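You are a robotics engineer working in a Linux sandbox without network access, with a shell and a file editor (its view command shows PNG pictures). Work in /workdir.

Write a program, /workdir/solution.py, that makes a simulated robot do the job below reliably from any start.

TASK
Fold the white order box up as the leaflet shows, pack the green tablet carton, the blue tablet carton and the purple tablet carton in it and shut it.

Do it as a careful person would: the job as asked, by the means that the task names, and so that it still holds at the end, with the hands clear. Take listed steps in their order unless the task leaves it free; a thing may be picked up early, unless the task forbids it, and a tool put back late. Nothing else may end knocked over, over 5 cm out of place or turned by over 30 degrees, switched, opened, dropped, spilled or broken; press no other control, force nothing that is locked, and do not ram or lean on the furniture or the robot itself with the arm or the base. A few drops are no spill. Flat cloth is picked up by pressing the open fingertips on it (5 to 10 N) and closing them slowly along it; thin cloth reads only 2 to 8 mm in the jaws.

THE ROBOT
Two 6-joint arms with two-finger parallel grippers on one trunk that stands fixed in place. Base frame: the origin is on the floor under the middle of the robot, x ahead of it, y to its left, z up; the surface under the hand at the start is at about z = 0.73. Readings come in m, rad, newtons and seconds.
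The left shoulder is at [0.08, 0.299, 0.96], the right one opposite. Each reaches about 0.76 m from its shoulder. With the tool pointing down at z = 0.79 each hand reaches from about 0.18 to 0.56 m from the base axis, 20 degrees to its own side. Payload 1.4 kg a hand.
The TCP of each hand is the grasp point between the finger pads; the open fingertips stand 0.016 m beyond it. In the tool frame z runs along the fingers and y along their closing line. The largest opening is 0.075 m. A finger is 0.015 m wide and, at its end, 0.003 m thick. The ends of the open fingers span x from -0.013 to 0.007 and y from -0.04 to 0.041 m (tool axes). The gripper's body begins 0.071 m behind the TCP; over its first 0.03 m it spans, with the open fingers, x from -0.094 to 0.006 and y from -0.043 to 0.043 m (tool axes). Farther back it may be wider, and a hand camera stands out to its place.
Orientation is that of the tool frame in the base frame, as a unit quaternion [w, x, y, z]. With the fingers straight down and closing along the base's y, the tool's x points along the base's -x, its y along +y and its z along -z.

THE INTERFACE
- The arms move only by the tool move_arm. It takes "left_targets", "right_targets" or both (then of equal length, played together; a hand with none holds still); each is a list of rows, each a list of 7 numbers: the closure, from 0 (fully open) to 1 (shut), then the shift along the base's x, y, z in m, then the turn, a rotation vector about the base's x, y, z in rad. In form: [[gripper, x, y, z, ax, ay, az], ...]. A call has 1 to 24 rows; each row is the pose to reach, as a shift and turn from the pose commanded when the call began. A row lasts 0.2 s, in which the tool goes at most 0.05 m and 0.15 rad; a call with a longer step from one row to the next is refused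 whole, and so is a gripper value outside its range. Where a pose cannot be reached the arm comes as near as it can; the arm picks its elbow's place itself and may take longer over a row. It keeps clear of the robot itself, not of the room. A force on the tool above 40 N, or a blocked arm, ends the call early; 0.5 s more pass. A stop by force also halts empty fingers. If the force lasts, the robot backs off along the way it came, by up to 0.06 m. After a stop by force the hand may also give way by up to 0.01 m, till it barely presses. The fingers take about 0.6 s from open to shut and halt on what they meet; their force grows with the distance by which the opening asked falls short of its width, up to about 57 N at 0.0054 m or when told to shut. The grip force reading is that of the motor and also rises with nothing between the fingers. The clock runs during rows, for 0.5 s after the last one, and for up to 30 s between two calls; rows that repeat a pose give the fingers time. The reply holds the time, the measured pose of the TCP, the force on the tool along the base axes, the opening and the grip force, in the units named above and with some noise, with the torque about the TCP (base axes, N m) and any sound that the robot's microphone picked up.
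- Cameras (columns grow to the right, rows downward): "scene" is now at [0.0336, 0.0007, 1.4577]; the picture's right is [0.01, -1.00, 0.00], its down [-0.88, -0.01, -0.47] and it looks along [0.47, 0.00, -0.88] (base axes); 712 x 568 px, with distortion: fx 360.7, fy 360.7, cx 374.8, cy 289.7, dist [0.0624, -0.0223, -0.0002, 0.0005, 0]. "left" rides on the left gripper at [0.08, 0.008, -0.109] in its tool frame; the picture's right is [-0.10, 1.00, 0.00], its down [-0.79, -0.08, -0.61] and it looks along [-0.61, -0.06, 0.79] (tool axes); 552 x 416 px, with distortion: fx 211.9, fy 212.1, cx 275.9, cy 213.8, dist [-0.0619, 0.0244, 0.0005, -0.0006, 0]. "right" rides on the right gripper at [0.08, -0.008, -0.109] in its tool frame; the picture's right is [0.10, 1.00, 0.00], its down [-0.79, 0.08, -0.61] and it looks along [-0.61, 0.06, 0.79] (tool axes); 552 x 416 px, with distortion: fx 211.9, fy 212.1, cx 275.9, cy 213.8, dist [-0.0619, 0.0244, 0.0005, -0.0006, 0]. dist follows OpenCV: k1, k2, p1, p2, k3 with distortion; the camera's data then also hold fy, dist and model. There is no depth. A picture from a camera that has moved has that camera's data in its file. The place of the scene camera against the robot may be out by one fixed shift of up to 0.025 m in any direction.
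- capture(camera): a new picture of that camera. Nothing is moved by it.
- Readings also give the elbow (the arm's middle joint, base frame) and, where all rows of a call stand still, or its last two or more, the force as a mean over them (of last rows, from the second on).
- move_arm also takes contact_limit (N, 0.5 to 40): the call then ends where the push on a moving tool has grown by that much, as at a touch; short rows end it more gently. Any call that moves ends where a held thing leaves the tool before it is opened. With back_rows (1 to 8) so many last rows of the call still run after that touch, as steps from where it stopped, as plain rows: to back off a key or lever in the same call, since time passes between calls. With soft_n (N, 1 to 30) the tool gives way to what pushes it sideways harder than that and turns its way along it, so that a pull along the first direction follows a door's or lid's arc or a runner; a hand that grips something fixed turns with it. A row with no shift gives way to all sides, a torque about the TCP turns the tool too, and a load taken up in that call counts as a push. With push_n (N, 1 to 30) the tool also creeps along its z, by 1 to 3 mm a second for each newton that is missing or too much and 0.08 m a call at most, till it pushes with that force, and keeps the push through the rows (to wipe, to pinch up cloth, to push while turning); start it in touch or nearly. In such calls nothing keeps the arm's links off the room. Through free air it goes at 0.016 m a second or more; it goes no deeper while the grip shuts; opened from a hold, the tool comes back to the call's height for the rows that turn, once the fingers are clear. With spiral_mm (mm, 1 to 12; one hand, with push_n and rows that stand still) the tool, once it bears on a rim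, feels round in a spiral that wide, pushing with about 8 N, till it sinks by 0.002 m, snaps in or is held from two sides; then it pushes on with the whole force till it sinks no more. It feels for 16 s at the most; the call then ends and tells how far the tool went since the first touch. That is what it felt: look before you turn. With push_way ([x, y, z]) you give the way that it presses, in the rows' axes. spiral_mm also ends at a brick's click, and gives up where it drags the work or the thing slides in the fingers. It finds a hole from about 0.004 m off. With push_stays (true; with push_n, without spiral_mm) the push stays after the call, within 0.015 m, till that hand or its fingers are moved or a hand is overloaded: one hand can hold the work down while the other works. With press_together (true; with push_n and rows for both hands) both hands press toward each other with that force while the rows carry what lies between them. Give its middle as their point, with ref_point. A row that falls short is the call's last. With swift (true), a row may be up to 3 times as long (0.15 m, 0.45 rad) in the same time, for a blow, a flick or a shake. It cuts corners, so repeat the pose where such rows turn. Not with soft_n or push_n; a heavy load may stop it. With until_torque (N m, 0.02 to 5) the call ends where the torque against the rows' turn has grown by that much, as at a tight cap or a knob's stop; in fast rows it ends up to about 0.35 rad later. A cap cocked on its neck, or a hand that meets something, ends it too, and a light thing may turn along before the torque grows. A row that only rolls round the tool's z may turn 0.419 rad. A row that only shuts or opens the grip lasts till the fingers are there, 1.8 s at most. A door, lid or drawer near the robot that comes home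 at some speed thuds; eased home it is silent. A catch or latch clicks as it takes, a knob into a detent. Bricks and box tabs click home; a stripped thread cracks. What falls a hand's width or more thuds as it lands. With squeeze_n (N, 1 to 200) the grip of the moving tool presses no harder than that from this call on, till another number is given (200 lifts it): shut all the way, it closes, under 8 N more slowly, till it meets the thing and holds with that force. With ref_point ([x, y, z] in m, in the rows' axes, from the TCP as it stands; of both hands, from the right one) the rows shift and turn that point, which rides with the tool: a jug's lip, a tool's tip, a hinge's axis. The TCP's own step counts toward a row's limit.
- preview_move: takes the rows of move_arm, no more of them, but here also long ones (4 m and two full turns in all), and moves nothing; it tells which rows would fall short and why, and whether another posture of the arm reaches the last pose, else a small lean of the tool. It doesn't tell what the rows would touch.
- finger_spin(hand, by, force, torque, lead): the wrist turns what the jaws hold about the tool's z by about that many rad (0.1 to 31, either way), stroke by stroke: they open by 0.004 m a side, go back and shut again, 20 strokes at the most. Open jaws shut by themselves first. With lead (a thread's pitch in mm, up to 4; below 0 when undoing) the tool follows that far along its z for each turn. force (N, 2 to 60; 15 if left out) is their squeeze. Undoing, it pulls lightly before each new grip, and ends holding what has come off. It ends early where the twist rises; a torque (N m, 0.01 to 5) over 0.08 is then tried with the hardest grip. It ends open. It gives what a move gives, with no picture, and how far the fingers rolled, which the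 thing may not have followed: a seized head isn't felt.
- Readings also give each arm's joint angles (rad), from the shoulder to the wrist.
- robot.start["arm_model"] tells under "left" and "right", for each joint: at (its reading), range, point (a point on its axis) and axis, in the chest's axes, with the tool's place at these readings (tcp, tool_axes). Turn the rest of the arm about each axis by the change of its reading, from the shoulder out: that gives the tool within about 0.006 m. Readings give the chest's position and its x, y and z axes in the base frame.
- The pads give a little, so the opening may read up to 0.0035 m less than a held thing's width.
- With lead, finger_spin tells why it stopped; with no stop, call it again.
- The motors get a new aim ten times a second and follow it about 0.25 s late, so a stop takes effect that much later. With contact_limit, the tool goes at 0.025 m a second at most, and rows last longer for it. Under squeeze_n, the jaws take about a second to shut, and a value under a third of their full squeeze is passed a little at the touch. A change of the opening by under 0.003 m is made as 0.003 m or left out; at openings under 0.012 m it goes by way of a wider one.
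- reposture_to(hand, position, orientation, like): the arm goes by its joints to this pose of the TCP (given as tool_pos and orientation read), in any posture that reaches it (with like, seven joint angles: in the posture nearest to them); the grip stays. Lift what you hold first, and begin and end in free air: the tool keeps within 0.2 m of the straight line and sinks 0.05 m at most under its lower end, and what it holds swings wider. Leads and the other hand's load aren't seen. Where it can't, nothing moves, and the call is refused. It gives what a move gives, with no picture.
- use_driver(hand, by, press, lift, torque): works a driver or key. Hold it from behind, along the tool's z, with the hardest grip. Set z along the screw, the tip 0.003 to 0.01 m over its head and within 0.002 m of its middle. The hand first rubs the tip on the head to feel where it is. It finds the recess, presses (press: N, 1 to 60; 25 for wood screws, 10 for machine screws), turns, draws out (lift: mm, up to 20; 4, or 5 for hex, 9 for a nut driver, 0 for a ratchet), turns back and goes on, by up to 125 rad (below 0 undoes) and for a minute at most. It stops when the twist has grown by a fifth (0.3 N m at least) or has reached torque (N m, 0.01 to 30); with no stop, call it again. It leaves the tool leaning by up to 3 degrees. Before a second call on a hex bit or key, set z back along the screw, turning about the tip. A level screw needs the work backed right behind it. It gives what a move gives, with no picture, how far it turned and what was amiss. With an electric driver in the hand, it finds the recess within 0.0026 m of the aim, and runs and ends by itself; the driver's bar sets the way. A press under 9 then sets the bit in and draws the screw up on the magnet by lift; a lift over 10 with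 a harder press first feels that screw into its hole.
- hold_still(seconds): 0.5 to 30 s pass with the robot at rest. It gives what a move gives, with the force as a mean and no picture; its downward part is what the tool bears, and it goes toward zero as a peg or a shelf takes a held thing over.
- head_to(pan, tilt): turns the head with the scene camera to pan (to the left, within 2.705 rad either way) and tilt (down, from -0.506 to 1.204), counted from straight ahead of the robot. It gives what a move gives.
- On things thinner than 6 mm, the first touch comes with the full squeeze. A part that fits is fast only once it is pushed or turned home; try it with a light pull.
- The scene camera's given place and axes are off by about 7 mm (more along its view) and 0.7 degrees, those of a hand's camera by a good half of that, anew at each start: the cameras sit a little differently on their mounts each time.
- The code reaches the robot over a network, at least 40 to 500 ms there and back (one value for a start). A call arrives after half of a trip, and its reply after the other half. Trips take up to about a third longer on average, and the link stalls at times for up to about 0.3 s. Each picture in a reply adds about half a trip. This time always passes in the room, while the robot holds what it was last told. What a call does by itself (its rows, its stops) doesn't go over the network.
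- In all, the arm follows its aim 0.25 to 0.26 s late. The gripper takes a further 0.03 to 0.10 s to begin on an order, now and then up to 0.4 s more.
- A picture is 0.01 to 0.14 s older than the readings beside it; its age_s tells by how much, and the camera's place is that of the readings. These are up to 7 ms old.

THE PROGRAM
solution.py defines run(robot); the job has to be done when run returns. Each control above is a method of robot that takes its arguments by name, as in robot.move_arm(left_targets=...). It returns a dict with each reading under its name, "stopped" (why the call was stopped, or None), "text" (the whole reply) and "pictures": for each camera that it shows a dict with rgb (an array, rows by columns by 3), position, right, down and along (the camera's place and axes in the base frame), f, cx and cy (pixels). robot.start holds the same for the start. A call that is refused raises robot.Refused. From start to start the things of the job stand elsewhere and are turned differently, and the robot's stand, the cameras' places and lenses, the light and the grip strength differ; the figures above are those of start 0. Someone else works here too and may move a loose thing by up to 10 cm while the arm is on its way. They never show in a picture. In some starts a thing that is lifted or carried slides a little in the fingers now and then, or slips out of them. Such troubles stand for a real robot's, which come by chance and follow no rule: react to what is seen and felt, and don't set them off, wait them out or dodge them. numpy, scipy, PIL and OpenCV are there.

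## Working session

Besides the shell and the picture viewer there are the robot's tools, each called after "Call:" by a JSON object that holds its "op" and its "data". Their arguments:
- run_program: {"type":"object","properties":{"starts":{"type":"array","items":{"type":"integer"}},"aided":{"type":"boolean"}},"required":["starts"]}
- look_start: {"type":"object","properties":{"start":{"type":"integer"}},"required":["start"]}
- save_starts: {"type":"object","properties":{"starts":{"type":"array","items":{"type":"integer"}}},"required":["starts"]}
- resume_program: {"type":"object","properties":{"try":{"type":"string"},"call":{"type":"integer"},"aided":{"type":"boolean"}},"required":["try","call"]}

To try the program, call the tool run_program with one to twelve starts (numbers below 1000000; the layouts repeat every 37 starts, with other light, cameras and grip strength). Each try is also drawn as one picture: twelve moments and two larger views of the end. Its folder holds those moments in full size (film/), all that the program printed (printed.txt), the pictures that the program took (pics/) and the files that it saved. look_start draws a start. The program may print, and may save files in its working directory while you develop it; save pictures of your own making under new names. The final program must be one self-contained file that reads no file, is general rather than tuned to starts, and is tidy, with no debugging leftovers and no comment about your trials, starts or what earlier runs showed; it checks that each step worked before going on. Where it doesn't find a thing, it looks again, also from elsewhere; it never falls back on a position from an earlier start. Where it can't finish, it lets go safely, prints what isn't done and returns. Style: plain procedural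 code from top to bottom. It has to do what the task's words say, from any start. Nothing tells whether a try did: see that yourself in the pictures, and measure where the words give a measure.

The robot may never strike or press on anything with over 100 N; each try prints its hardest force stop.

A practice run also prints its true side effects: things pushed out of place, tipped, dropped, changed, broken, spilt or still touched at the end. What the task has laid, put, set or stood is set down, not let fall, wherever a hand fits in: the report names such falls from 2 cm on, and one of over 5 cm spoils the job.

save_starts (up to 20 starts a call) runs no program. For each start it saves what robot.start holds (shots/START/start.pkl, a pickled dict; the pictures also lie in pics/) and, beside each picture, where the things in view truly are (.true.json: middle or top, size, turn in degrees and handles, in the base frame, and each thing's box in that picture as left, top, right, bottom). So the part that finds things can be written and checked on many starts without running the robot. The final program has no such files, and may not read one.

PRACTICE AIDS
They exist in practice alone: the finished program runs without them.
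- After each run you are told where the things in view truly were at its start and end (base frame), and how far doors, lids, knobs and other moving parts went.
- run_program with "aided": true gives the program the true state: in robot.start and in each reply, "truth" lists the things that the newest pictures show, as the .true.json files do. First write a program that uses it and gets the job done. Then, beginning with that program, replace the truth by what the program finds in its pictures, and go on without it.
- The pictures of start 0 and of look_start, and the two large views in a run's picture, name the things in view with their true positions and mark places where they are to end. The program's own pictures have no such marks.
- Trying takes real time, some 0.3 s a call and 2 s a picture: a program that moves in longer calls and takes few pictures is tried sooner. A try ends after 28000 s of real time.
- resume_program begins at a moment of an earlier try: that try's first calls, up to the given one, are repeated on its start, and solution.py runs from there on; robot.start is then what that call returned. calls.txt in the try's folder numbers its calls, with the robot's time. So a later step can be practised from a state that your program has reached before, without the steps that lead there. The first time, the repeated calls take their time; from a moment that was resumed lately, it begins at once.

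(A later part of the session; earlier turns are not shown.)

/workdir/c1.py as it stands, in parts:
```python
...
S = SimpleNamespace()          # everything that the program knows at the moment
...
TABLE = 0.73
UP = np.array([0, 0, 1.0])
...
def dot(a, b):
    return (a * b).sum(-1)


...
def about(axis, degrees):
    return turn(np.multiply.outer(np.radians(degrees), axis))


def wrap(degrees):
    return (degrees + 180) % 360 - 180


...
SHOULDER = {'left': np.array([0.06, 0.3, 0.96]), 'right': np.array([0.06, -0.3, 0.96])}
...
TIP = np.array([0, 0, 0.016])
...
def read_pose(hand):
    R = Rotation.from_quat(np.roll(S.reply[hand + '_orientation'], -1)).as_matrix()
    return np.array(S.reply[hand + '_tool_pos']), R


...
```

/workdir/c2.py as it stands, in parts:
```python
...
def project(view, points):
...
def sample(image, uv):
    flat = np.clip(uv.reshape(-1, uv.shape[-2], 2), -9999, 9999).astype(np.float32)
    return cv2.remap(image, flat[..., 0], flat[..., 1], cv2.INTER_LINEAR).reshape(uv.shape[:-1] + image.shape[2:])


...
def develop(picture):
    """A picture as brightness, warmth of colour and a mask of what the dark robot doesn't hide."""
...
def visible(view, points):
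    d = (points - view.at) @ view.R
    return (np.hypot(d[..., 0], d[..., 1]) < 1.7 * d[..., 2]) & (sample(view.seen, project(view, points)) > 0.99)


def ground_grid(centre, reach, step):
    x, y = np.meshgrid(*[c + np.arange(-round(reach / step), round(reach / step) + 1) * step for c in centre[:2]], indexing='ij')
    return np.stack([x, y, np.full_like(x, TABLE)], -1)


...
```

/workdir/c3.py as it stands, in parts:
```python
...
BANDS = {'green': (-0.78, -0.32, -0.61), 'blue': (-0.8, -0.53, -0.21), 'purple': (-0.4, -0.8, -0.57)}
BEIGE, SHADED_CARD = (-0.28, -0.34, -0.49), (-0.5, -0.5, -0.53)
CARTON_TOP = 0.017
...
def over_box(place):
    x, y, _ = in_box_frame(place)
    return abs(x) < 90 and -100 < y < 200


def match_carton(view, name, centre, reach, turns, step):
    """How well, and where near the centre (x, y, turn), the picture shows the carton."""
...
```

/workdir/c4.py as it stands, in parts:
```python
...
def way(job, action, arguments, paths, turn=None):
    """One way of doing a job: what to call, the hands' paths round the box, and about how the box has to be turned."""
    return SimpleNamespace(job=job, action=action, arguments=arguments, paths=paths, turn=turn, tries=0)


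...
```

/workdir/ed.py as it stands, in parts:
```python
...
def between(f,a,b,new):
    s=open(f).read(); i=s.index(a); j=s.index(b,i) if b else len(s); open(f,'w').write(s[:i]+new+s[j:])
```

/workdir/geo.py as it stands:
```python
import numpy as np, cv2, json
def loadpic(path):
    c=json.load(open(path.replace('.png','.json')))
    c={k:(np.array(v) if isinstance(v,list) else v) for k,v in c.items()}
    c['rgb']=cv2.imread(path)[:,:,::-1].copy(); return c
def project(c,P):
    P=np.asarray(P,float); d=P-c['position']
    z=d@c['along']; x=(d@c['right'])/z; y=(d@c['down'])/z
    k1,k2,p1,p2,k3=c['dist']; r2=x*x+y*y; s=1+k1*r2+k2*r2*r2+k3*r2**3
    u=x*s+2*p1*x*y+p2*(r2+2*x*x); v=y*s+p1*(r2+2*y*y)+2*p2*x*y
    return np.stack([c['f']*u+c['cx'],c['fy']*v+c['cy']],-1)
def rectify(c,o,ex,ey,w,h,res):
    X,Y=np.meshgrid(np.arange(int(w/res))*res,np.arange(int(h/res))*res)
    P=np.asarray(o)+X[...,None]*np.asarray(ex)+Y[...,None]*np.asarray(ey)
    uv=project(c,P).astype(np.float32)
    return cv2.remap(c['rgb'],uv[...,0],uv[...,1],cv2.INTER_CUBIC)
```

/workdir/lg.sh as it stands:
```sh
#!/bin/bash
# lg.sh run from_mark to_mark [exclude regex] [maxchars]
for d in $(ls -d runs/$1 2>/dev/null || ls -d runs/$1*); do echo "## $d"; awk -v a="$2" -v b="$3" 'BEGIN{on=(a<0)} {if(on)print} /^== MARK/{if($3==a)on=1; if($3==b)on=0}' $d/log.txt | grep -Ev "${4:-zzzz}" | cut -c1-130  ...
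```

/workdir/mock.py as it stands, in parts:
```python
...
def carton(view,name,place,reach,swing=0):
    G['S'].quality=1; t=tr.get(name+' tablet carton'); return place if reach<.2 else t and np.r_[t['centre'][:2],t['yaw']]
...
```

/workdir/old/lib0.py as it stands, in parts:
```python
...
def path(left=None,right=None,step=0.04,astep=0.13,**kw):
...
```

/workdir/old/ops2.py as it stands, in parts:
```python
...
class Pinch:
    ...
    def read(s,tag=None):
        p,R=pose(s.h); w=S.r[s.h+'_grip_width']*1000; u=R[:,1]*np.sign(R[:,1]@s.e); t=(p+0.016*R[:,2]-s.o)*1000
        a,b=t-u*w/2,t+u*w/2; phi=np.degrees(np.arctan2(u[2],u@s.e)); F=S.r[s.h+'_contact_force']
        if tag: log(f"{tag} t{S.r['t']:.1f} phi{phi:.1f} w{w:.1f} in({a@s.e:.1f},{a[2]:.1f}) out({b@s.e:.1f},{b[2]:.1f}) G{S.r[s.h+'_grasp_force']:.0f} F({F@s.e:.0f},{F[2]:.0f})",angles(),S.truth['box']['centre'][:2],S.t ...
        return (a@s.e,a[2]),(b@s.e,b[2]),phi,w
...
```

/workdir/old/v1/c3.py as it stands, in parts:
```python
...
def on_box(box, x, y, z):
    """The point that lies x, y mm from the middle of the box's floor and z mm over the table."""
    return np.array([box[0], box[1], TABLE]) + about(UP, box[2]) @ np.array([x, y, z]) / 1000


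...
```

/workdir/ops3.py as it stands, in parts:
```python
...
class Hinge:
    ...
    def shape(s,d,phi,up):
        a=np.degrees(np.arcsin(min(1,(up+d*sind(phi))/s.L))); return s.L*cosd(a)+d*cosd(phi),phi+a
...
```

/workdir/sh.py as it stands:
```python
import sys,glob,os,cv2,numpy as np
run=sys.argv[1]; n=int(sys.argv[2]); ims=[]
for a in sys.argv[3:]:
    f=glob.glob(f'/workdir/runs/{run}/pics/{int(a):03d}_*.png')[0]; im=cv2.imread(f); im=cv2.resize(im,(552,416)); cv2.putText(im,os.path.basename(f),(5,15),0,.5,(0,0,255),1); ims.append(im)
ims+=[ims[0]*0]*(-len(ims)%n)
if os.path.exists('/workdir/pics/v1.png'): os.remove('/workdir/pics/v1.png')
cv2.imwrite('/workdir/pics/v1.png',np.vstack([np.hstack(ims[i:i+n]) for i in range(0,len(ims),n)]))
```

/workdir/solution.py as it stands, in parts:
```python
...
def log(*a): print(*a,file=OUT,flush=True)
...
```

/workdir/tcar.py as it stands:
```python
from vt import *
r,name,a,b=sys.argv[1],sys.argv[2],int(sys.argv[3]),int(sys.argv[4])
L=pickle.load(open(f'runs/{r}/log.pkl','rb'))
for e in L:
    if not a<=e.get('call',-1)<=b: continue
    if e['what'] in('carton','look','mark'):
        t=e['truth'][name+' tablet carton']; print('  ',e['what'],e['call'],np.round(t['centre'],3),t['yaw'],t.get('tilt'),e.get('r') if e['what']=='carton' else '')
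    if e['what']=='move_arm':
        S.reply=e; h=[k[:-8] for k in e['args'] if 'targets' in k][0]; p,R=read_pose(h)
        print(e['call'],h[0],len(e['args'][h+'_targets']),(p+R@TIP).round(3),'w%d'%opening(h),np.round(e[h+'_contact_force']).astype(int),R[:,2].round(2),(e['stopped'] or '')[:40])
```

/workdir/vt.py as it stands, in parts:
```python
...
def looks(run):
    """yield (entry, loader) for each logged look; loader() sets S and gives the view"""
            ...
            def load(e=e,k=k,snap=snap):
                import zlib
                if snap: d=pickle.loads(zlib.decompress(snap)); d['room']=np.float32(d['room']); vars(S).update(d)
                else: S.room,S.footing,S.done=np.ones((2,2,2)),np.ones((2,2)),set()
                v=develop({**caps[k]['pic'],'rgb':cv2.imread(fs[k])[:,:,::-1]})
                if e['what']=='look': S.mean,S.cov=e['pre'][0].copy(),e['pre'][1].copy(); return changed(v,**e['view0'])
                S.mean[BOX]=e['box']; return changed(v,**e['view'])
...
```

```bash
cd /workdir && ./lg.sh 088 -1 9; python3 tcar.py 088_start176 green 18 40; python3 tcar.py 088_start179 blue 85 102
```

```text
## runs/088_start176
L 5 s q82 [6 12 -1]|L 9 l q85 [1 -1 -1]|L 15 r q89 [2 0 -1]|L 19 s q83 [2 0 -1]|== MARK 0 call 19 t 53 [0.34 0 -106.73]|park green 0.26 [] {left: 0.31, right: 0.37}|park blue 0.24 [] {left: 0.31, right: 0.37}|park purple 0.3 [] {left: 0.31, right: 0.37}|== MARK 1 call 19 t 53 [0.34 0 -106.73]|green at [0.293 0.256 -5 ] [0.07 -1.01]|draw green left [0.33 0.26 -5 ] 0.04 0.39 [-0.04 0.13 -0.99] [-0.26 -0.96 -0.12]|carton green q78 [-2 0 -2 0]|carton green q81 [-2 1 -1 0]|green at [0.28 0.259 -7 ] [0.01 -1.01]|draw green left [0.33 0.26 -7 ] 0.05 0.32 [-0.04 0.13 -0.99] [-0.26 -0.96 -0.12]|carton green q78 [-2 -1 -2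 0]|carton green q81 [-2 1 -1 0]|green at [0.281 0.259 -7 ] [0.01 -1.01]|draw green left [0.33 0.26 -7 ] 0.05 0.33 [-0.04 0.13 -0.99] [-0.26 -0.96 -0.12]|carton green q77 [-3 -1 -2 0]|carton green q79 [-3 2 -1 0]|Error keep_trying:1258 < extra:2186 < run:2175 Stuck(no)|END 108.1|
## runs/088_start179
L 5 s q68 [-6 -7 1]|L 9 l q93 [6 -5 1]|L 15 r q90 [4 0 0]|L 19 s q69 [4 0 0]|== MARK 0 call 19 t 52 [0.29 -0.08 -85.89]|park green 0.11 [left] {left: 0.22, right: 0.37}|to left [0.3 0 90 ]|carton green q79 [-1 -2 0 0]|grip 38.9|carry at 35|lowered 5|carton green q78 [-3 -5 -1 3]|park green 0.08 [left, right] {left: 0.22, right: 0.37}|to right [0.19 -0.58 240 ]|carton green q75 [2 4 -2 3]|grip 38.6|carry at 125|lowered 1|carton green q82 [-5 1 0 0]|park blue 0.21 [left] {left: 0.24, right: 0.32}|to left [0.3 0 90 ]|carton blue q84 [0 -1 0 0]|grip 38.6|carry at 35|lowered 7|carton blue q82 [-2 -5 -1 3]|park blue 0.08 [left, right] {left: 0.24, right: 0.32}|to right [0.25 -0.42 90 ]|carton blue q79 [2 3 0 3]|grip 38.6|carry at 42|lowered 0|carton blue q82 [-3 -3 1 0]|park purple 0.23 [right] {left: 0.24, right: 0.29}|to right [0.34 -0.39 210 ]|carton purple q82 [-2 0 1 0]|grip 38.6|carry at 35|lowered 3|carton purple q82 [-2 -1 0 0]|== MARK 1 call 122 t 256 [0.29 -0.08 -85.89]|green at [0.189 -0.58 241 ] [-1.01 0.21]|== MARK 2 call 122 t 256 [0.29 -0.08 -85.89]|END 255.5|
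   look 19 [0.289 0.258 0.738] -4.0 0 
   carton 19 [0.289 0.258 0.738] -4.0 0 [ 0.293  0.256 -5.   ]
   carton 19 [0.289 0.258 0.738] -4.0 0 [  0.597   0.118 -67.   ]
   carton 19 [0.289 0.258 0.738] -4.0 0 [ 0.493 -0.277 40.   ]
   mark 19 [0.289 0.258 0.738] -4.0 0 
   mark 19 [0.289 0.258 0.738] -4.0 0 
20 l 13 [0.293 0.256 0.818] w0 [1 0 1] [-0.03  0.16 -0.99] 
   carton 22 [0.289 0.258 0.738] -4.0 0 [ 0.287  0.258 -6.   ]
23 l 4 [0.277 0.26  0.772] w0 [0 0 1] [-0.05  0.16 -0.99] 
24 l 1 [0.291 0.258 0.772] w0 [-1  0  2] [-0.01  0.15 -0.99] 
25 l 3 [0.289 0.257 0.757] w0 [0 0 1] [-0.02  0.15 -0.99] 
26 l 10 [0.322 0.254 0.743] w0 [-3  0  0] [-0.02  0.15 -0.99] 
27 l 4 [0.328 0.254 0.818] w0 [ 0 -1 -1] [-0.    0.15 -0.99] 
28 l 1 [0.323 0.254 0.819] w0 [ 0 -1 -1] [-0.02  0.15 -0.99] 
   carton 30 [0.282 0.258 0.738] -6.0 0 [ 0.28   0.259 -7.   ]
31 l 4 [0.28  0.257 0.816] w0 [1 0 0] [-0.02  0.15 -0.99] 
   carton 33 [0.282 0.258 0.738] -6.0 0 [ 0.28   0.257 -8.   ]
34 l 4 [0.272 0.257 0.772] w0 [0 1 1] [-0.05  0.15 -0.99] 
35 l 1 [0.281 0.257 0.772] w0 [-1 -1 -1] [-0.01  0.14 -0.99] 
36 l 3 [0.281 0.256 0.756] w0 [0 0 1] [-0.02  0.14 -0.99] 
37 l 10 [0.323 0.254 0.743] w0 [-2  0  0] [-0.02  0.15 -0.99] 
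38 l 4 [0.328 0.254 0.819] w0 [ 0  0 -1] [-0.    0.14 -0.99] 
39 l 1 [0.322 0.254 0.82 ] w0 [-1  0 -1] [-0.03  0.15 -0.99] 
85 r 14 [ 0.292 -0.007  0.806] w74 [ 0 -1  1] [-0.05 -0.03 -1.  ] 
   carton 87 [0.294 0.005 0.742] 92.0 0 [ 0.296  0.008 92.   ]
88 r 3 [ 0.293 -0.006  0.764] w49 [ 0 -1  1] [-0.05 -0.04 -1.  ] 
89 r 1 [0.302 0.001 0.766] w49 [-1 -2  0] [-0.02 -0.02 -1.  ] 
90 r 1 [ 0.299 -0.004  0.765] w49 [0 0 0] [-0.03 -0.04 -1.  ] 
91 r 4 [ 0.3   -0.003  0.741] w49 [0 0 0] [-0.03 -0.04 -1.  ] 
92 r 1 [ 0.3   -0.003  0.74 ] w38 [0 0 3] [-0.03 -0.04 -1.  ] 
94 r 2 [ 0.299 -0.005  0.765] w38 [ 0  0 -1] [-0.03 -0.05 -1.  ] 
95 r 23 [ 0.248 -0.419  0.764] w38 [2 0 0] [-0.05  0.01 -1.  ] 
96 r 1 [ 0.246 -0.417  0.759] w38 [0 0 2] [-0.06  0.01 -1.  ] 
97 r 1 [ 0.248 -0.415  0.76 ] w38 [ 1  1 -1] [-0.05  0.03 -1.  ] 
98 r 1 [ 0.249 -0.416  0.76 ] w38 [0 2 0] [-0.05  0.03 -1.  ] 
99 r 5 [ 0.249 -0.417  0.733] w38 [0 1 2] [-0.05  0.02 -1.  ] 
100 r 7 [ 0.25  -0.418  0.789] w74 [ 0  1 -1] [-0.05  0.02 -1.  ] 
101 r 1 [ 0.25  -0.418  0.789] w74 [ 1  0 -1] [-0.05  0.02 -1.  ] 
```

```bash
cd /workdir; cat > tdraw.py <<'E'
from vt import *
import re
for d in sorted(glob.glob('runs/0[6-9]*')):
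    if not os.path.exists(d+'/log.pkl') or 'draw ' not in open(d+'/log.txt').read(): continue
    L=pickle.load(open(d+'/log.pkl','rb'))
    cs=[i for i,e in enumerate(L) if e['what']=='carton' and e['view']['camera']!='scene' and e.get('truth')]
    for i,j in zip(cs,cs[1:]):
        name=L[i]['a'][0]
        if L[j]['a'][0]!=name: continue
        mv=[e for e in L[i:j] if e['what']=='move_arm']; h=L[i]['view']['camera']
        if not 3<len(mv)<9 or any(h+'_targets' not in e['args'] or e[h+'_grip_width']>.003 for e in mv): continue
        P=[]
        for e in mv: S.reply=e; p,R=read_pose(h); P.append((p+R@TIP,R))
        k=int(np.argmin([p[2] for p,R in P])); k0=[n for n,(p,R) in enumerate(P) if p[2]<.766]
        if not k0: continue
        k=k0[-1]; a=P[k0[0]][0]; b,R=P[k]; way=(b-a)*[1,1,0]; n=np.linalg.norm(way)
        t0,t1=(np.array(L[x]['truth'][name+' tablet carton']['centre']) for x in(i,j))
        print(d[5:],name[0],h[0],'r%.2f'%np.linalg.norm((a-SHOULDER[h])[:2]),'way%3d'%(n*1000),'got%4d'%((t1-t0)@way/n*1000),'z%.3f'%b[2],'Fz%d'%mv[k][h+'_contact_force'][2],'up_in_tool',(-R[2,:2]).round(2),'way_in_tool',(way@R/n)[:2].round(1))
E
python3 tdraw.py | tail -n 70
```

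```text
083_start8 p r r0.18 way 98 got  99 z0.760 Fz10 up_in_tool [0.47 0.51] way_in_tool [0.5 0.5]
083_start8 p r r0.20 way175 got 157 z0.753 Fz10 up_in_tool [-0.14 -0.18] way_in_tool [-0.6 -0.7]
084_start150 b l r0.55 way124 got 124 z0.736 Fz3 up_in_tool [ 0.05 -0.39] way_in_tool [ 0.1 -0.9]
084_start151 b l r0.50 way 64 got  69 z0.745 Fz3 up_in_tool [ 0.01 -0.27] way_in_tool [-0.1 -1. ]
084_start152 g l r0.18 way104 got   0 z0.736 Fz1 up_in_tool [-0.45  0.14] way_in_tool [-0.9  0.2]
084_start152 g l r0.18 way 87 got  24 z0.737 Fz2 up_in_tool [-0.51 -0.13] way_in_tool [-0.9 -0.1]
084_start156 g r r0.26 way 45 got  43 z0.742 Fz1 up_in_tool [-0.07  0.  ] way_in_tool [-1.   0.3]/workdir/tdraw.py:18: RuntimeWarning: invalid value encountered in scalar divide
  print(d[5:],name[0],h[0],'r%.2f'%np.linalg.norm((a-SHOULDER[h])[:2]),'way%3d'%(n*1000),'got%4d'%((t1-t0)@way/n*1000),'z%.3f'%b[2],'Fz%d'%mv[k][h+'_contact_force'][2],'up_in_tool',(-R[2,:2]).round(2),'way_in_tool',(way@R/n)[:2].round(1))
Traceback (most recent call last):
  File "/workdir/tdraw.py", line 18, in <module>
    print(d[5:],name[0],h[0],'r%.2f'%np.linalg.norm((a-SHOULDER[h])[:2]),'way%3d'%(n*1000),'got%4d'%((t1-t0)@way/n*1000),'z%.3f'%b[2],'Fz%d'%mv[k][h+'_contact_force'][2],'up_in_tool',(-R[2,:2]).round(2),'way_in_tool',(way@R/n)[:2].round(1))
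                                                                                           ~~~~~~~~^^~~~~~~~~~~~~~~~~~~~
ValueError: cannot convert float NaN to integer
```

```bash
cd /workdir && ls runs/087_start179/pics | grep png | tail -n 14 | tr '\n' ' '; tail -n 45 runs/087_start179/calls.txt | tr '\n' ';' | sed 's/move_arm/m/g'; python3 sh.py 087_start179 3 $(ls runs/087_start179/pics | grep png | tail -n 9 | cut -d_ -f1 | sed -n '1,3p;7,9p')
```

```text
597_right.png 611_right.png 616_right.png 628_right.png 636_right.png 639_right.png 642_right.png 646_scene.png 649_left.png 652_left.png 655_left.png 659_right.png 662_right.png 665_right.png 568 1045.3 s hold_still;569 1046.5 s m;570 1052.2 s m;571 1057.7 s m;572 1059.1 s m;573 1060.4 s hold_still;574 1060.6 s capture;575 1062.1 s m;576 1063.3 s m;577 1064.3 s m;578 1065.3 s m;579 1067.1 s m;580 1069.6 s m;581 1070.9 s hold_still;582 1071.1 s capture;583 1072.4 s m;584 1073.6 s hold_still;585 1073.9 s capture;586 1077.9 s m;587 1079.1 s hold_still;588 1079.6 s capture;589 1085.8 s m;590 1087.2 s m;591 1088.6 s hold_still;592 1088.9 s capture;593 1092.3 s m;594 1093.5 s hold_still;595 1093.8 s capture;596 1099.2 s m;597 1100.5 s hold_still;598 1100.7 s capture;599 1106.0 s m;600 1107.2 s hold_still;601 1107.5 s capture;602 1113.9 s m;603 1114.9 s m;604 1116.2 s hold_still;605 1116.4 s capture;606 1121.8 s m;607 1123.0 s hold_still;608 1123.3 s capture;609 1128.3 s m;610 1129.6 s hold_still;611 1129.8 s capture;612 1136.4 s m;
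```

View /workdir/pics/v1.png

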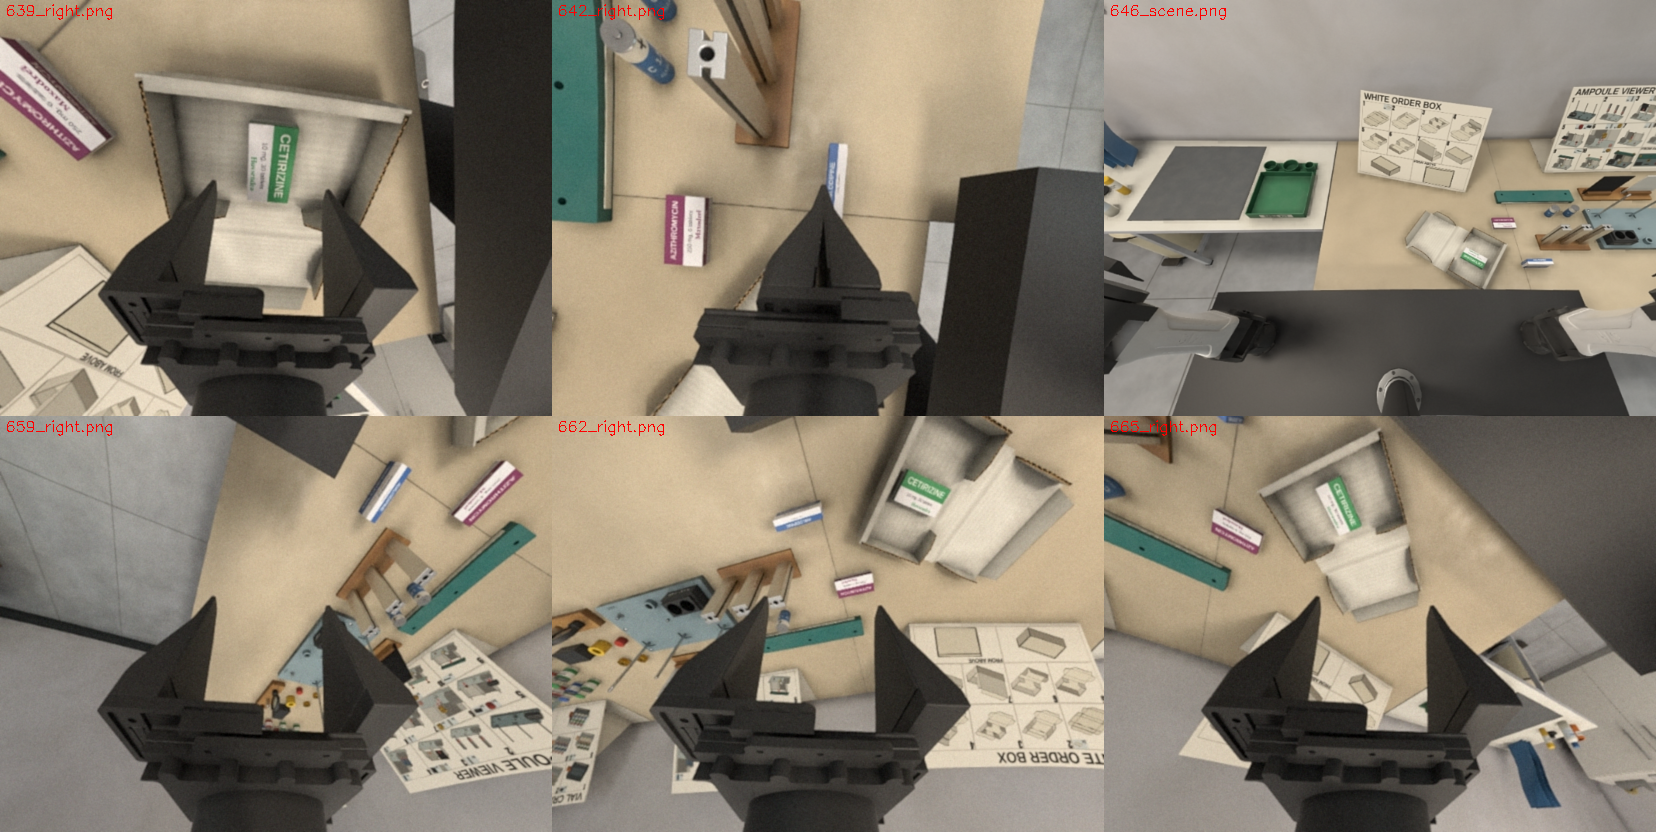

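```bash
cd /workdir && grep -n "^def \|^[A-Z_]* = " c2.py | cut -c1-150; sed -n '/^def develop/,/^def contour/p' c2.py | head -90
```

```text
3:def mirrored(outline):
7:def symmetric(half):
11:CARD = 0.003
12:SIDE = [(86.5, -53.3), (127.2, -53.3), (127.2, 53.3), (86.5, 53.3)]
13:FRONT_EAR = [(88.7, -53.3), (88.7, -105.5), (115, -105.5), (125, -86), (125, -53.3)]
14:BACK_EAR = [(125.2, 53.3), (125.2, 79), (115, 99.3), (88.9, 99.3), (88.9, 53.3)]
15:WING = [(82, 101), (88, 102.7), (94, 106.3), (101, 113.7), (108.5, 125), (115, 139), (115, 179.3), (82, 192.3)]
16:SLOT = [(29.4, -52), (29.4, -48), (65, -48), (65, -52)]
17:SLOTS = [SLOT, mirrored(SLOT)]
20:PANELS = {
38:NAMES = list(PANELS)
43:ARM = {'left': slice(23, 35), 'right': slice(35, 47)}
44:FOLD = {name: 2 + i for i, name in enumerate(NAMES) if i}
47:def angle(name):
51:def expect(index, value, spread):
59:def loosen(shift, degrees):
64:def apart(first, second):
69:def on_box(box, x, y, z):
74:def panel_frames(box):
86:def panel_corners(box):
91:def cut_edge_points():
107:EDGE = cut_edge_points()
108:OWNER = EDGE[:, 0].astype(int)
111:def inside(outline, p):
119:def ray_hits(eye, points, R, t):
135:def project(view, points):
145:def sample(image, uv):
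150:def nudged(view, nudge):
155:def develop(picture):
169:FINGERTIP = np.array([(x, 0.3, z, 0, -1, 0) for x, z in ((4, 16), (1, 16), (-2, 16), (-4.5, 16), (-7.5, 14), (-10, 11.5))]
172:MOUNT_SHIFTS = np.stack(np.meshgrid(*[np.arange(-9, 9.1, 0.6) / 1000] * 3), -1).reshape(-1, 3)
175:def mount_shift(hand, view, p, R):
188:def picture(camera):
208:def visible(view, points):
213:def ground_grid(centre, reach, step):
218:def add_whiteness(view, box):
237:def edge_places(box, face):
242:def contour(view, box):
265:def edge_strength(view, edges, reach, span):
277:def agreement(view, box, reach=1):
283:def fit(view, guess, prior, reaches):
308:def search(view, reach, turns):
334:def scan(view, box, index, values):
341:def believe(view, result):
353:def refit(view, guess, prior, unsure):
362:def look(view, unsure=None, reach=0.12, turns=range(-40, 41, 4), least=0.5):
def develop(picture):
    """A picture as brightness, warmth of colour and a mask of what the dark robot doesn't hide."""
    u, _, v = np.linalg.svd(np.array([picture['right'], picture['down'], picture['along']], float).T)
    rgb = cv2.GaussianBlur(picture['rgb'].astype(np.float32), (0, 0), 0.7) + 6
    light = np.log(rgb.mean(2))
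    dark = cv2.morphologyEx(np.uint8(light < np.percentile(light, 90) - 0.95), cv2.MORPH_OPEN, np.ones((5, 5)))
    at = np.array(picture['position'], float)
    return SimpleNamespace(at=at, pivot=at, R=u @ v, dist=picture['dist'], focal=np.array([picture['f'], picture['fy']]),
                           middle=np.array([picture['cx'], picture['cy']]), rgb=rgb, light=light,
                           warm=np.log(rgb[..., 0] / rgb[..., 2]), seen=1 - np.float32(cv2.dilate(dark, np.ones((7, 7)))))


# The outline of a fingertip as its hand's camera sees it: a point (mm; y from the pad outward)
# and a direction out of the finger, in tool axes.
FINGERTIP = np.array([(x, 0.3, z, 0, -1, 0) for x, z in ((4, 16), (1, 16), (-2, 16), (-4.5, 16), (-7.5, 14), (-10, 11.5))]
                     + [(7, y, z, 0, 1, 0.3) for y, z in ((2.8, 13), (3.4, 10), (4.1, 6), (4.8, 2), (5.6, -3), (6.6, -8))]
                     + [(6.6, 1.7, 15.4, 0.8, 0, 0.6)] * 3) / 1000
MOUNT_SHIFTS = np.stack(np.meshgrid(*[np.arange(-9, 9.1, 0.6) / 1000] * 3), -1).reshape(-1, 3)


def mount_shift(hand, view, p, R):
    """Where the camera truly sits on the hand (read at p, R), from where its pictures show the open fingertips."""
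    if opening(hand) > OPEN - 0.5 and S.mount_looks[hand] < 8:
        tips = np.vstack([(FINGERTIP + [0, OPEN / 2000, 0, 0, 0, 0]) * [1, s, 1, 1, s, 1] for s in (1, -1)])
        outside, within = (sample(view.light, project(view, (tips[:, :3] + s * tips[:, 3:] - MOUNT_SHIFTS[:, None]) @ R.T + p))
                           for s in (0.9, -0.9))
        S.mount_score[hand] += np.clip(outside - within, -1, 1).sum(1)
        S.mount_looks[hand] += 1
    score = S.mount_score[hand] / max(S.mount_looks[hand], 1) - dot(MOUNT_SHIFTS, MOUNT_SHIFTS) / 0.015 ** 2
    weight = np.exp((score - score.max()) * 2)
    return weight @ MOUNT_SHIFTS / weight.sum()


def picture(camera):
    """A new picture, placed as well as is known, and how the filter's state moves that camera."""
    wait()
    view = develop(S.robot.capture(camera=camera)['pictures'][camera])
    link = np.zeros((23, len(S.mean)))
    link[:17, BOX] = np.eye(17)
    if camera == 'scene':
        link[17:, SCENE] = np.eye(6)
        return changed(nudged(view, S.mean[SCENE]), link=link, camera=camera)
    p, R = read_pose(camera)
    mount_at, mount_R = S.mount.setdefault(camera, ((view.at - p) @ R, R.T @ view.R))
    R = view.R @ mount_R.T
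    p = view.at - R @ mount_at
    mount_at = mount_at + mount_shift(camera, view, p, R)
    expect(slice(ARM[camera].start + 6, ARM[camera].stop), 0, np.radians([0.15, 0.15, 0.2, 0.35, 0.35, 0.3]))
    p, R, J = true_pose(camera, joints_for(camera, p, R))
    link[17:, ARM[camera]] = np.hstack([J - np.vstack([TRIM, 0 * TRIM]), J])
    return changed(view, at=p + R @ mount_at, pivot=p, R=R @ mount_R, link=link, camera=camera)


def visible(view, points):
    d = (points - view.at) @ view.R
    return (np.hypot(d[..., 0], d[..., 1]) < 1.7 * d[..., 2]) & (sample(view.seen, project(view, points)) > 0.99)


def ground_grid(centre, reach, step):
    x, y = np.meshgrid(*[c + np.arange(-round(reach / step), round(reach / step) + 1) * step for c in centre[:2]], indexing='ij')
    return np.stack([x, y, np.full_like(x, TABLE)], -1)


def add_whiteness(view, box):
    """Rate each pixel from 0 (as warm as the table, or dark) to 1 (as neutral as the card)."""
    ground = ground_grid(box, 0.26, 0.008).reshape(-1, 3)
    ground = ground[visible(view, ground) & (np.hypot(*(ground[:, :2] - box[:2]).T) < 0.26)]
    if len(ground) < 50:
        view.white = 0 * view.light
        return
    warm, light = (sample(image, project(view, ground)) for image in (view.warm, view.light))
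    bright = light > np.percentile(light, 90) - 0.5
    table = np.percentile(warm[bright], 93)
    for _ in range(3):
        table = np.median(warm[bright & (warm > table - 0.09)])
    card = bright & (warm < table - 0.13) & (warm > table - 0.42)
    card = np.median(warm[card]) if card.sum() > 20 else table - 0.25
    lit = np.clip((view.light - np.percentile(light, 80) + 1.1) / 0.5, 0, 1)
    view.white = np.float32(np.clip((table - view.warm) / (table - card), 0, 1) * lit)
    view.levels = table, card


def edge_places(box, face):
    R, t = panel_frames(box)
    return np.einsum('nij,nj->ni', R[OWNER], np.c_[EDGE[:, 1:3], face * CARD / 2]) + t[OWNER]


def contour(view, box):
```

```bash
cd /workdir && cat > p1.py <<'E'
from ed import *
between('c3.py','CARTON_TOP = 0.017','def in_box_frame','''CARTON_TOP = 0.017
FLAT, ON_ITS_SIDE = (20, CARTON_TOP), (8.5, 0.04)      # half the width (mm) and the height of a carton's top


def tone(log_rgb):
    """A colour with most of its brightness taken out."""
    return np.float32(log_rgb - 0.75 * np.mean(log_rgb, -1, keepdims=True))


def carton_pattern(name, half, ground, window, degrees, slant, step):
    """How the carton shows on the plane of its top (half band, half label, with its sides), and which part counts."""
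    pattern, mask = np.array(ground), False
    for depth, colour in ((1, (-0.6, -0.62, -0.66)), (0.5, np.add(BANDS[name], -0.4)), (0, None)):
        x, y = np.moveaxis(((window - depth * slant) @ about(UP, degrees))[..., :2] * 1000, -1, 0)
        within = np.minimum(36 - abs(x), half - abs(y))
        on, band = (np.clip(0.5 + mm / step / 1000, 0, 1)[..., None] for mm in (within, y))
        pattern = (1 - on) * pattern + on * (colour if depth else band * BANDS[name])
        mask = mask | (within > -7 + 4 * depth)
    return tone(pattern), np.float32(mask)


''')
E
cat ed.py; sed -n 1,12p runs/087_start179/pics/127_right.json | cut -c1-600
```

```text
def sub(f,a,b,n=1):
    s=open(f).read(); assert s.count(a)>=1,(f,a); open(f,'w').write(s.replace(a,b) if n==0 else s.replace(a,b,n))
def between(f,a,b,new):
    s=open(f).read(); i=s.index(a); j=s.index(b,i) if b else len(s); open(f,'w').write(s[:i]+new+s[j:])
{"position": [0.2606, -0.4994, 0.9098], "right": [-0.996, -0.0801, 0.0397], "down": [-0.0359, 0.7655, 0.6424], "along": [-0.0819, 0.6384, -0.7654], "f": 211.9, "cx": 275.9, "cy": 213.8, "fy": 212.1, "dist": [-0.0619, 0.0244, 0.0005, -0.0006, 0], "model": "radial", "age_s": 0.015}
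```

```bash
cd /workdir && cat >> p1.py <<'E'
between('c3.py','def match_carton','# ---------------------------------------------------------------- the table and','''def match_carton(view, name, shape, centre, reach, turns, step):
    """How well, and where near the centre (x, y, turn), the picture shows the carton."""
    half, height = shape
    top = ground_grid(centre, reach + 0.06, step) + height * UP
    image = sample(tone(np.log(view.rgb)), project(view, top))
    window = ground_grid((0, 0), 0.06, step)
    edge = len(window) // 2
    slant = np.clip((view.at - np.r_[centre[:2], 0]) / (view.at[2] - TABLE), -1.3, 1.3) * height
    ground = SHADED_CARD if reach < 0.05 and over_box(centre) else BEIGE
    best = (-1, centre)
    for degrees in centre[2] + np.array(turns):
        pattern, mask = carton_pattern(name, half, ground, window, degrees, slant, step)
        pattern = (pattern - pattern[mask > 0].mean(0)) * mask[..., None]
        sums = cv2.filter2D(image, -1, mask)
        spread = cv2.filter2D(dot(image, image), -1, mask) - dot(sums, sums) / mask.sum()
        scores = 2 * cv2.matchTemplate(image, pattern, cv2.TM_CCORR) / (spread[edge:-edge, edge:-edge] + np.square(pattern).sum())
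        i, j = np.unravel_index(scores.argmax(), scores.shape)
        if scores[i, j] > best[0]:
            best = (scores[i, j], np.r_[top[i + edge, j + edge, :2], degrees])
    return best


def band_shows(view, name, shape, place):
    """Whether a band of the carton's colour lies at the place, with its label beside it and an end either way."""
    half, height = shape
    patch = ground_grid((0, 0), 0.004, 0.002).reshape(-1, 3) * [1, half / 20, 0] + height * UP
    beyond = 35 + 1000 * height
    spots = [on_box(place, x, y * half / 2, 0) + patch * [long, 1, 1] @ about(UP, place[2]).T
             for x, y, long in ((0, 1, 7), (0, -1, 7), (beyond, 1, 1), (-beyond, 1, 1))]
    band, *round_it = (sample(np.log(view.rgb), project(view, spot)).mean(0) for spot in spots)
    hue, contrast = BANDS[name] - np.mean(BANDS[name]), band - round_it
    hue, contrast = hue / np.linalg.norm(hue), contrast - contrast.mean(1, keepdims=True)
    return (contrast @ hue).min() > 0.1 and contrast[0] @ hue > 0.85 * np.linalg.norm(contrast[0])


def locate(view, name, shape, place, reach, swing):
    """How well the carton shows in that shape within a reach and a swing of the place (x, y, turn), and where."""
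    for reach, swing, degrees, step in ((reach, swing, 15, 0.004), (0.024, swing, 10, 0.003), (0.005, 7, 2, 0.001)):
        score, place = match_carton(view, name, shape, place, reach, range(-swing, swing + 1, degrees), step)
    return score * band_shows(view, name, shape, place), place


def find_carton(view, name, place, reach, swing=180):
    """The carton's place (x, y, turn) within a reach and a swing of the given one, or None."""
    score, place = locate(view, name, FLAT, place, reach, swing)
    S.quality = score  #dev
    return place if score > (0.65 if reach > 0.05 else 0.5) else None


''')
E
python3 p1.py; cat > tside.py <<'E'
from vt import *
S.mean=np.zeros(47); S.mean[:3]=[3,3,0]
def view(f):
    j=json.load(open(f[:-3]+'json')); return develop({**j,'rgb':cv2.imread(f)[:,:,::-1]})
t=np.array([.265,-.42,91])
for f in sorted(glob.glob('runs/087_start179/pics/*.png'))[14:]:
    v=view(f); p=np.array([[.265,-.42,.76]]); uv=project(v,p)[0]
    if not(visible(v,p)[0] and 30<uv[0]<v.rgb.shape[1]-30 and 30<uv[1]<v.rgb.shape[0]-30): continue
    out=[]
    for reach,c in((.03,t),(.14,t+[.03,.04,50])):
        for sh in(FLAT,ON_ITS_SIDE):
            s,pl=locate(v,'blue',sh,c,reach,180); out.append('%.2f %s'%(s,np.r_[(pl-t)[:2]*1000,wrap(pl[2]-t[2])].round().astype(int)))
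    print(os.path.basename(f),'d%.2f'%np.linalg.norm(v.at-p[0]),' | '.join(out),flush=True)
E
time python3 tside.py
```

```text
127_right.png d0.17 0.55 [10  9 -1] | 0.79 [ -1  -1 177] | 0.54 [10  9 -1] | 0.80 [ -1  -1 178]
132_right.png d0.22 0.51 [ -19   -2 -173] | 0.68 [-10   8 179] | 0.51 [ -19   -2 -174] | 0.68 [ -10    8 -180]
156_right.png d0.44 0.50 [-25 -45 171] | 0.76 [-17 -55 179] | 0.00 [-26 -91 172] | 0.76 [-17 -55 179]
164_right.png d0.44 0.50 [-32 -45 167] | 0.76 [-23 -57 177] | 0.00 [-38 -94 173] | 0.77 [-23 -58 177]
318_right.png d0.25 0.00 [-23  -4 179] | 0.79 [-12 -13 179] | 0.00 [-22 -46 171] | 0.78 [-12 -13 179]
333_right.png d0.25 0.00 [-25  -6 179] | 0.78 [-13 -14 179] | 0.00 [-25 -22 179] | 0.79 [-13 -14 178]
447_left.png d0.51 0.00 [ -2 -29 179] | 0.69 [   9  -57 -179] | 0.00 [ -1 -59 176] | 0.00 [  10  -97 -180]
642_right.png d0.21 0.52 [ -9 -16 179] | 0.61 [  1 -15 179] | 0.51 [ -7 -16 173] | 0.61 [   1  -15 -180]
646_scene.png d0.85 0.49 [ 10 -17   3] | 0.58 [  -8    0 -179] | 0.49 [ 10 -17   2] | 0.58 [  -8    0 -180]
655_left.png d0.75 0.00 [  17  -57 -172] | 0.46 [  19  -35 -179] | 0.00 [  20  -84 -172] | 0.48 [  16   -5 -174]
659_right.png d0.38 0.52 [16 20 -1] | 0.55 [ -7  18 177] | 0.52 [16 20 -1] | 0.55 [ -7  18 177]
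662_right.png d0.36 0.50 [-5 -4 -1] | 0.68 [-19   1 177] | 0.50 [-5 -3 -2] | 0.68 [-19   1 178]
real	0m16.270s
user	0m16.176s
sys	0m0.189s
```

```bash
cd /workdir && cat > tside2.py <<'E'
from vt import *
rows=[]
for run in sys.argv[1:]:
    for e,load in looks(run):
        if e['what']!='carton': continue
        v=load(); a=e['a']; a=a+(180,)*(4-len(a))
        (f,pf),(s,ps)=(locate(v,a[0],sh,*a[1:]) for sh in(FLAT,ON_ITS_SIDE))
        t=e['truth'].get(a[0]+' tablet carton'); d=lambda p: np.linalg.norm(p[:2]-t['centre'][:2])*1000 if t else -1
        rows.append((f,s))
        if s>f-.08 and s>.4 or (f>(0.65 if a[2]>.05 else .5))!=(e['r'] is not None): print(run,e['call'],a[0],v.camera,a[2],'flat %.2f %d side %.2f %d'%(f,d(pf),s,d(ps)),t and t['tilt'],e['r'] is not None,flush=True)
rows=np.array(rows); print(len(rows),np.percentile(rows,[0,5,50,95,100],axis=0).T.round(2))
E
(python3 tside2.py $(cd runs; ls -d 086*) > o1.txt 2>&1 &  python3 tside2.py $(cd runs; ls -d 084* 085*) > o2.txt 2>&1; wait); cat o1.txt o2.txt | cut -c1-150 | head -50
```

```text
Traceback (most recent call last):
  File "/workdir/tside2.py", line 6, in <module>
    v=load(); a=e['a']; a=a+(180,)*(4-len(a))
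  File "/workdir/vt.py", line 29, in load
    S.mean[BOX]=e['box']; return changed(v,**e['view'])
    ^^^^^^
AttributeError: 'types.SimpleNamespace' object has no attribute 'mean'
Traceback (most recent call last):
  File "/workdir/tside2.py", line 6, in <module>
    v=load(); a=e['a']; a=a+(180,)*(4-len(a))
  File "/workdir/vt.py", line 29, in load
    S.mean[BOX]=e['box']; return changed(v,**e['view'])
    ^^^^^^
AttributeError: 'types.SimpleNamespace' object has no attribute 'mean'
```

```bash
cd /workdir && sed -i 's/^rows=\[\]/rows=[]; S.mean=np.zeros(47)/' tside2.py && export OMP_NUM_THREADS=1 && (python3 tside2.py $(cd runs; ls -d 086*) > o1.txt 2>&1 &  python3 tside2.py $(cd runs; ls -d 084* 085*) > o2.txt 2>&1; wait); cat o1.txt o2.txt | cut -c1-150 | head -50
```

```text
086_start160 5 blue scene 0.5 flat 0.91 9 side 0.85 17 0 True
086_start160 19 blue scene 0.5 flat 0.91 6 side 0.85 21 0 True
086_start163 5 blue scene 0.5 flat 0.92 13 side 0.87 24 0 True
086_start163 17 blue scene 0.5 flat 0.92 4 side 0.87 17 0 True
086_start166 5 blue scene 0.5 flat 0.91 24 side 0.84 41 0 True
086_start166 19 blue scene 0.5 flat 0.91 2 side 0.84 18 0 True
086_start167 5 blue scene 0.5 flat 0.82 8 side 0.77 17 0 True
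086_start167 17 blue scene 0.5 flat 0.82 4 side 0.76 11 0 True
248 [[0.   0.74 0.82 0.9  0.92]
 [0.   0.   0.44 0.78 0.87]]
084_start150 5 blue scene 0.5 flat 0.91 17 side 0.84 38 0 True
084_start150 19 blue scene 0.5 flat 0.91 2 side 0.84 19 0 True
084_start152 525 green left 0.03 flat 0.00 118 side 0.48 25 0 False
084_start152 525 green left 0.14 flat 0.00 79 side 0.48 25 0 False
084_start152 549 green left 0.14 flat 0.44 6 side 0.63 2 90 False
084_start152 552 green scene 0.6 flat 0.00 477 side 0.73 5 90 False
084_start152 552 green scene 0.25 flat 0.00 501 side 0.73 5 90 False
084_start152 558 green left 0.25 flat 0.00 308 side 0.78 4 90 False
084_start152 561 green left 0.25 flat 0.00 260 side 0.75 5 90 False
084_start154 5 blue scene 0.5 flat 0.79 32 side 0.72 37 0 True
084_start154 19 blue scene 0.5 flat 0.79 10 side 0.71 13 0 True
084_start156 6 blue scene 0.5 flat 0.83 20 side 0.77 26 0 True
084_start156 18 blue scene 0.5 flat 0.83 6 side 0.77 6 0 True
084_start158 581 blue right 0.03 flat 0.00 171 side 0.54 31 0 False
297 [[0.   0.   0.81 0.89 0.91]
 [0.   0.   0.45 0.73 0.84]]
```

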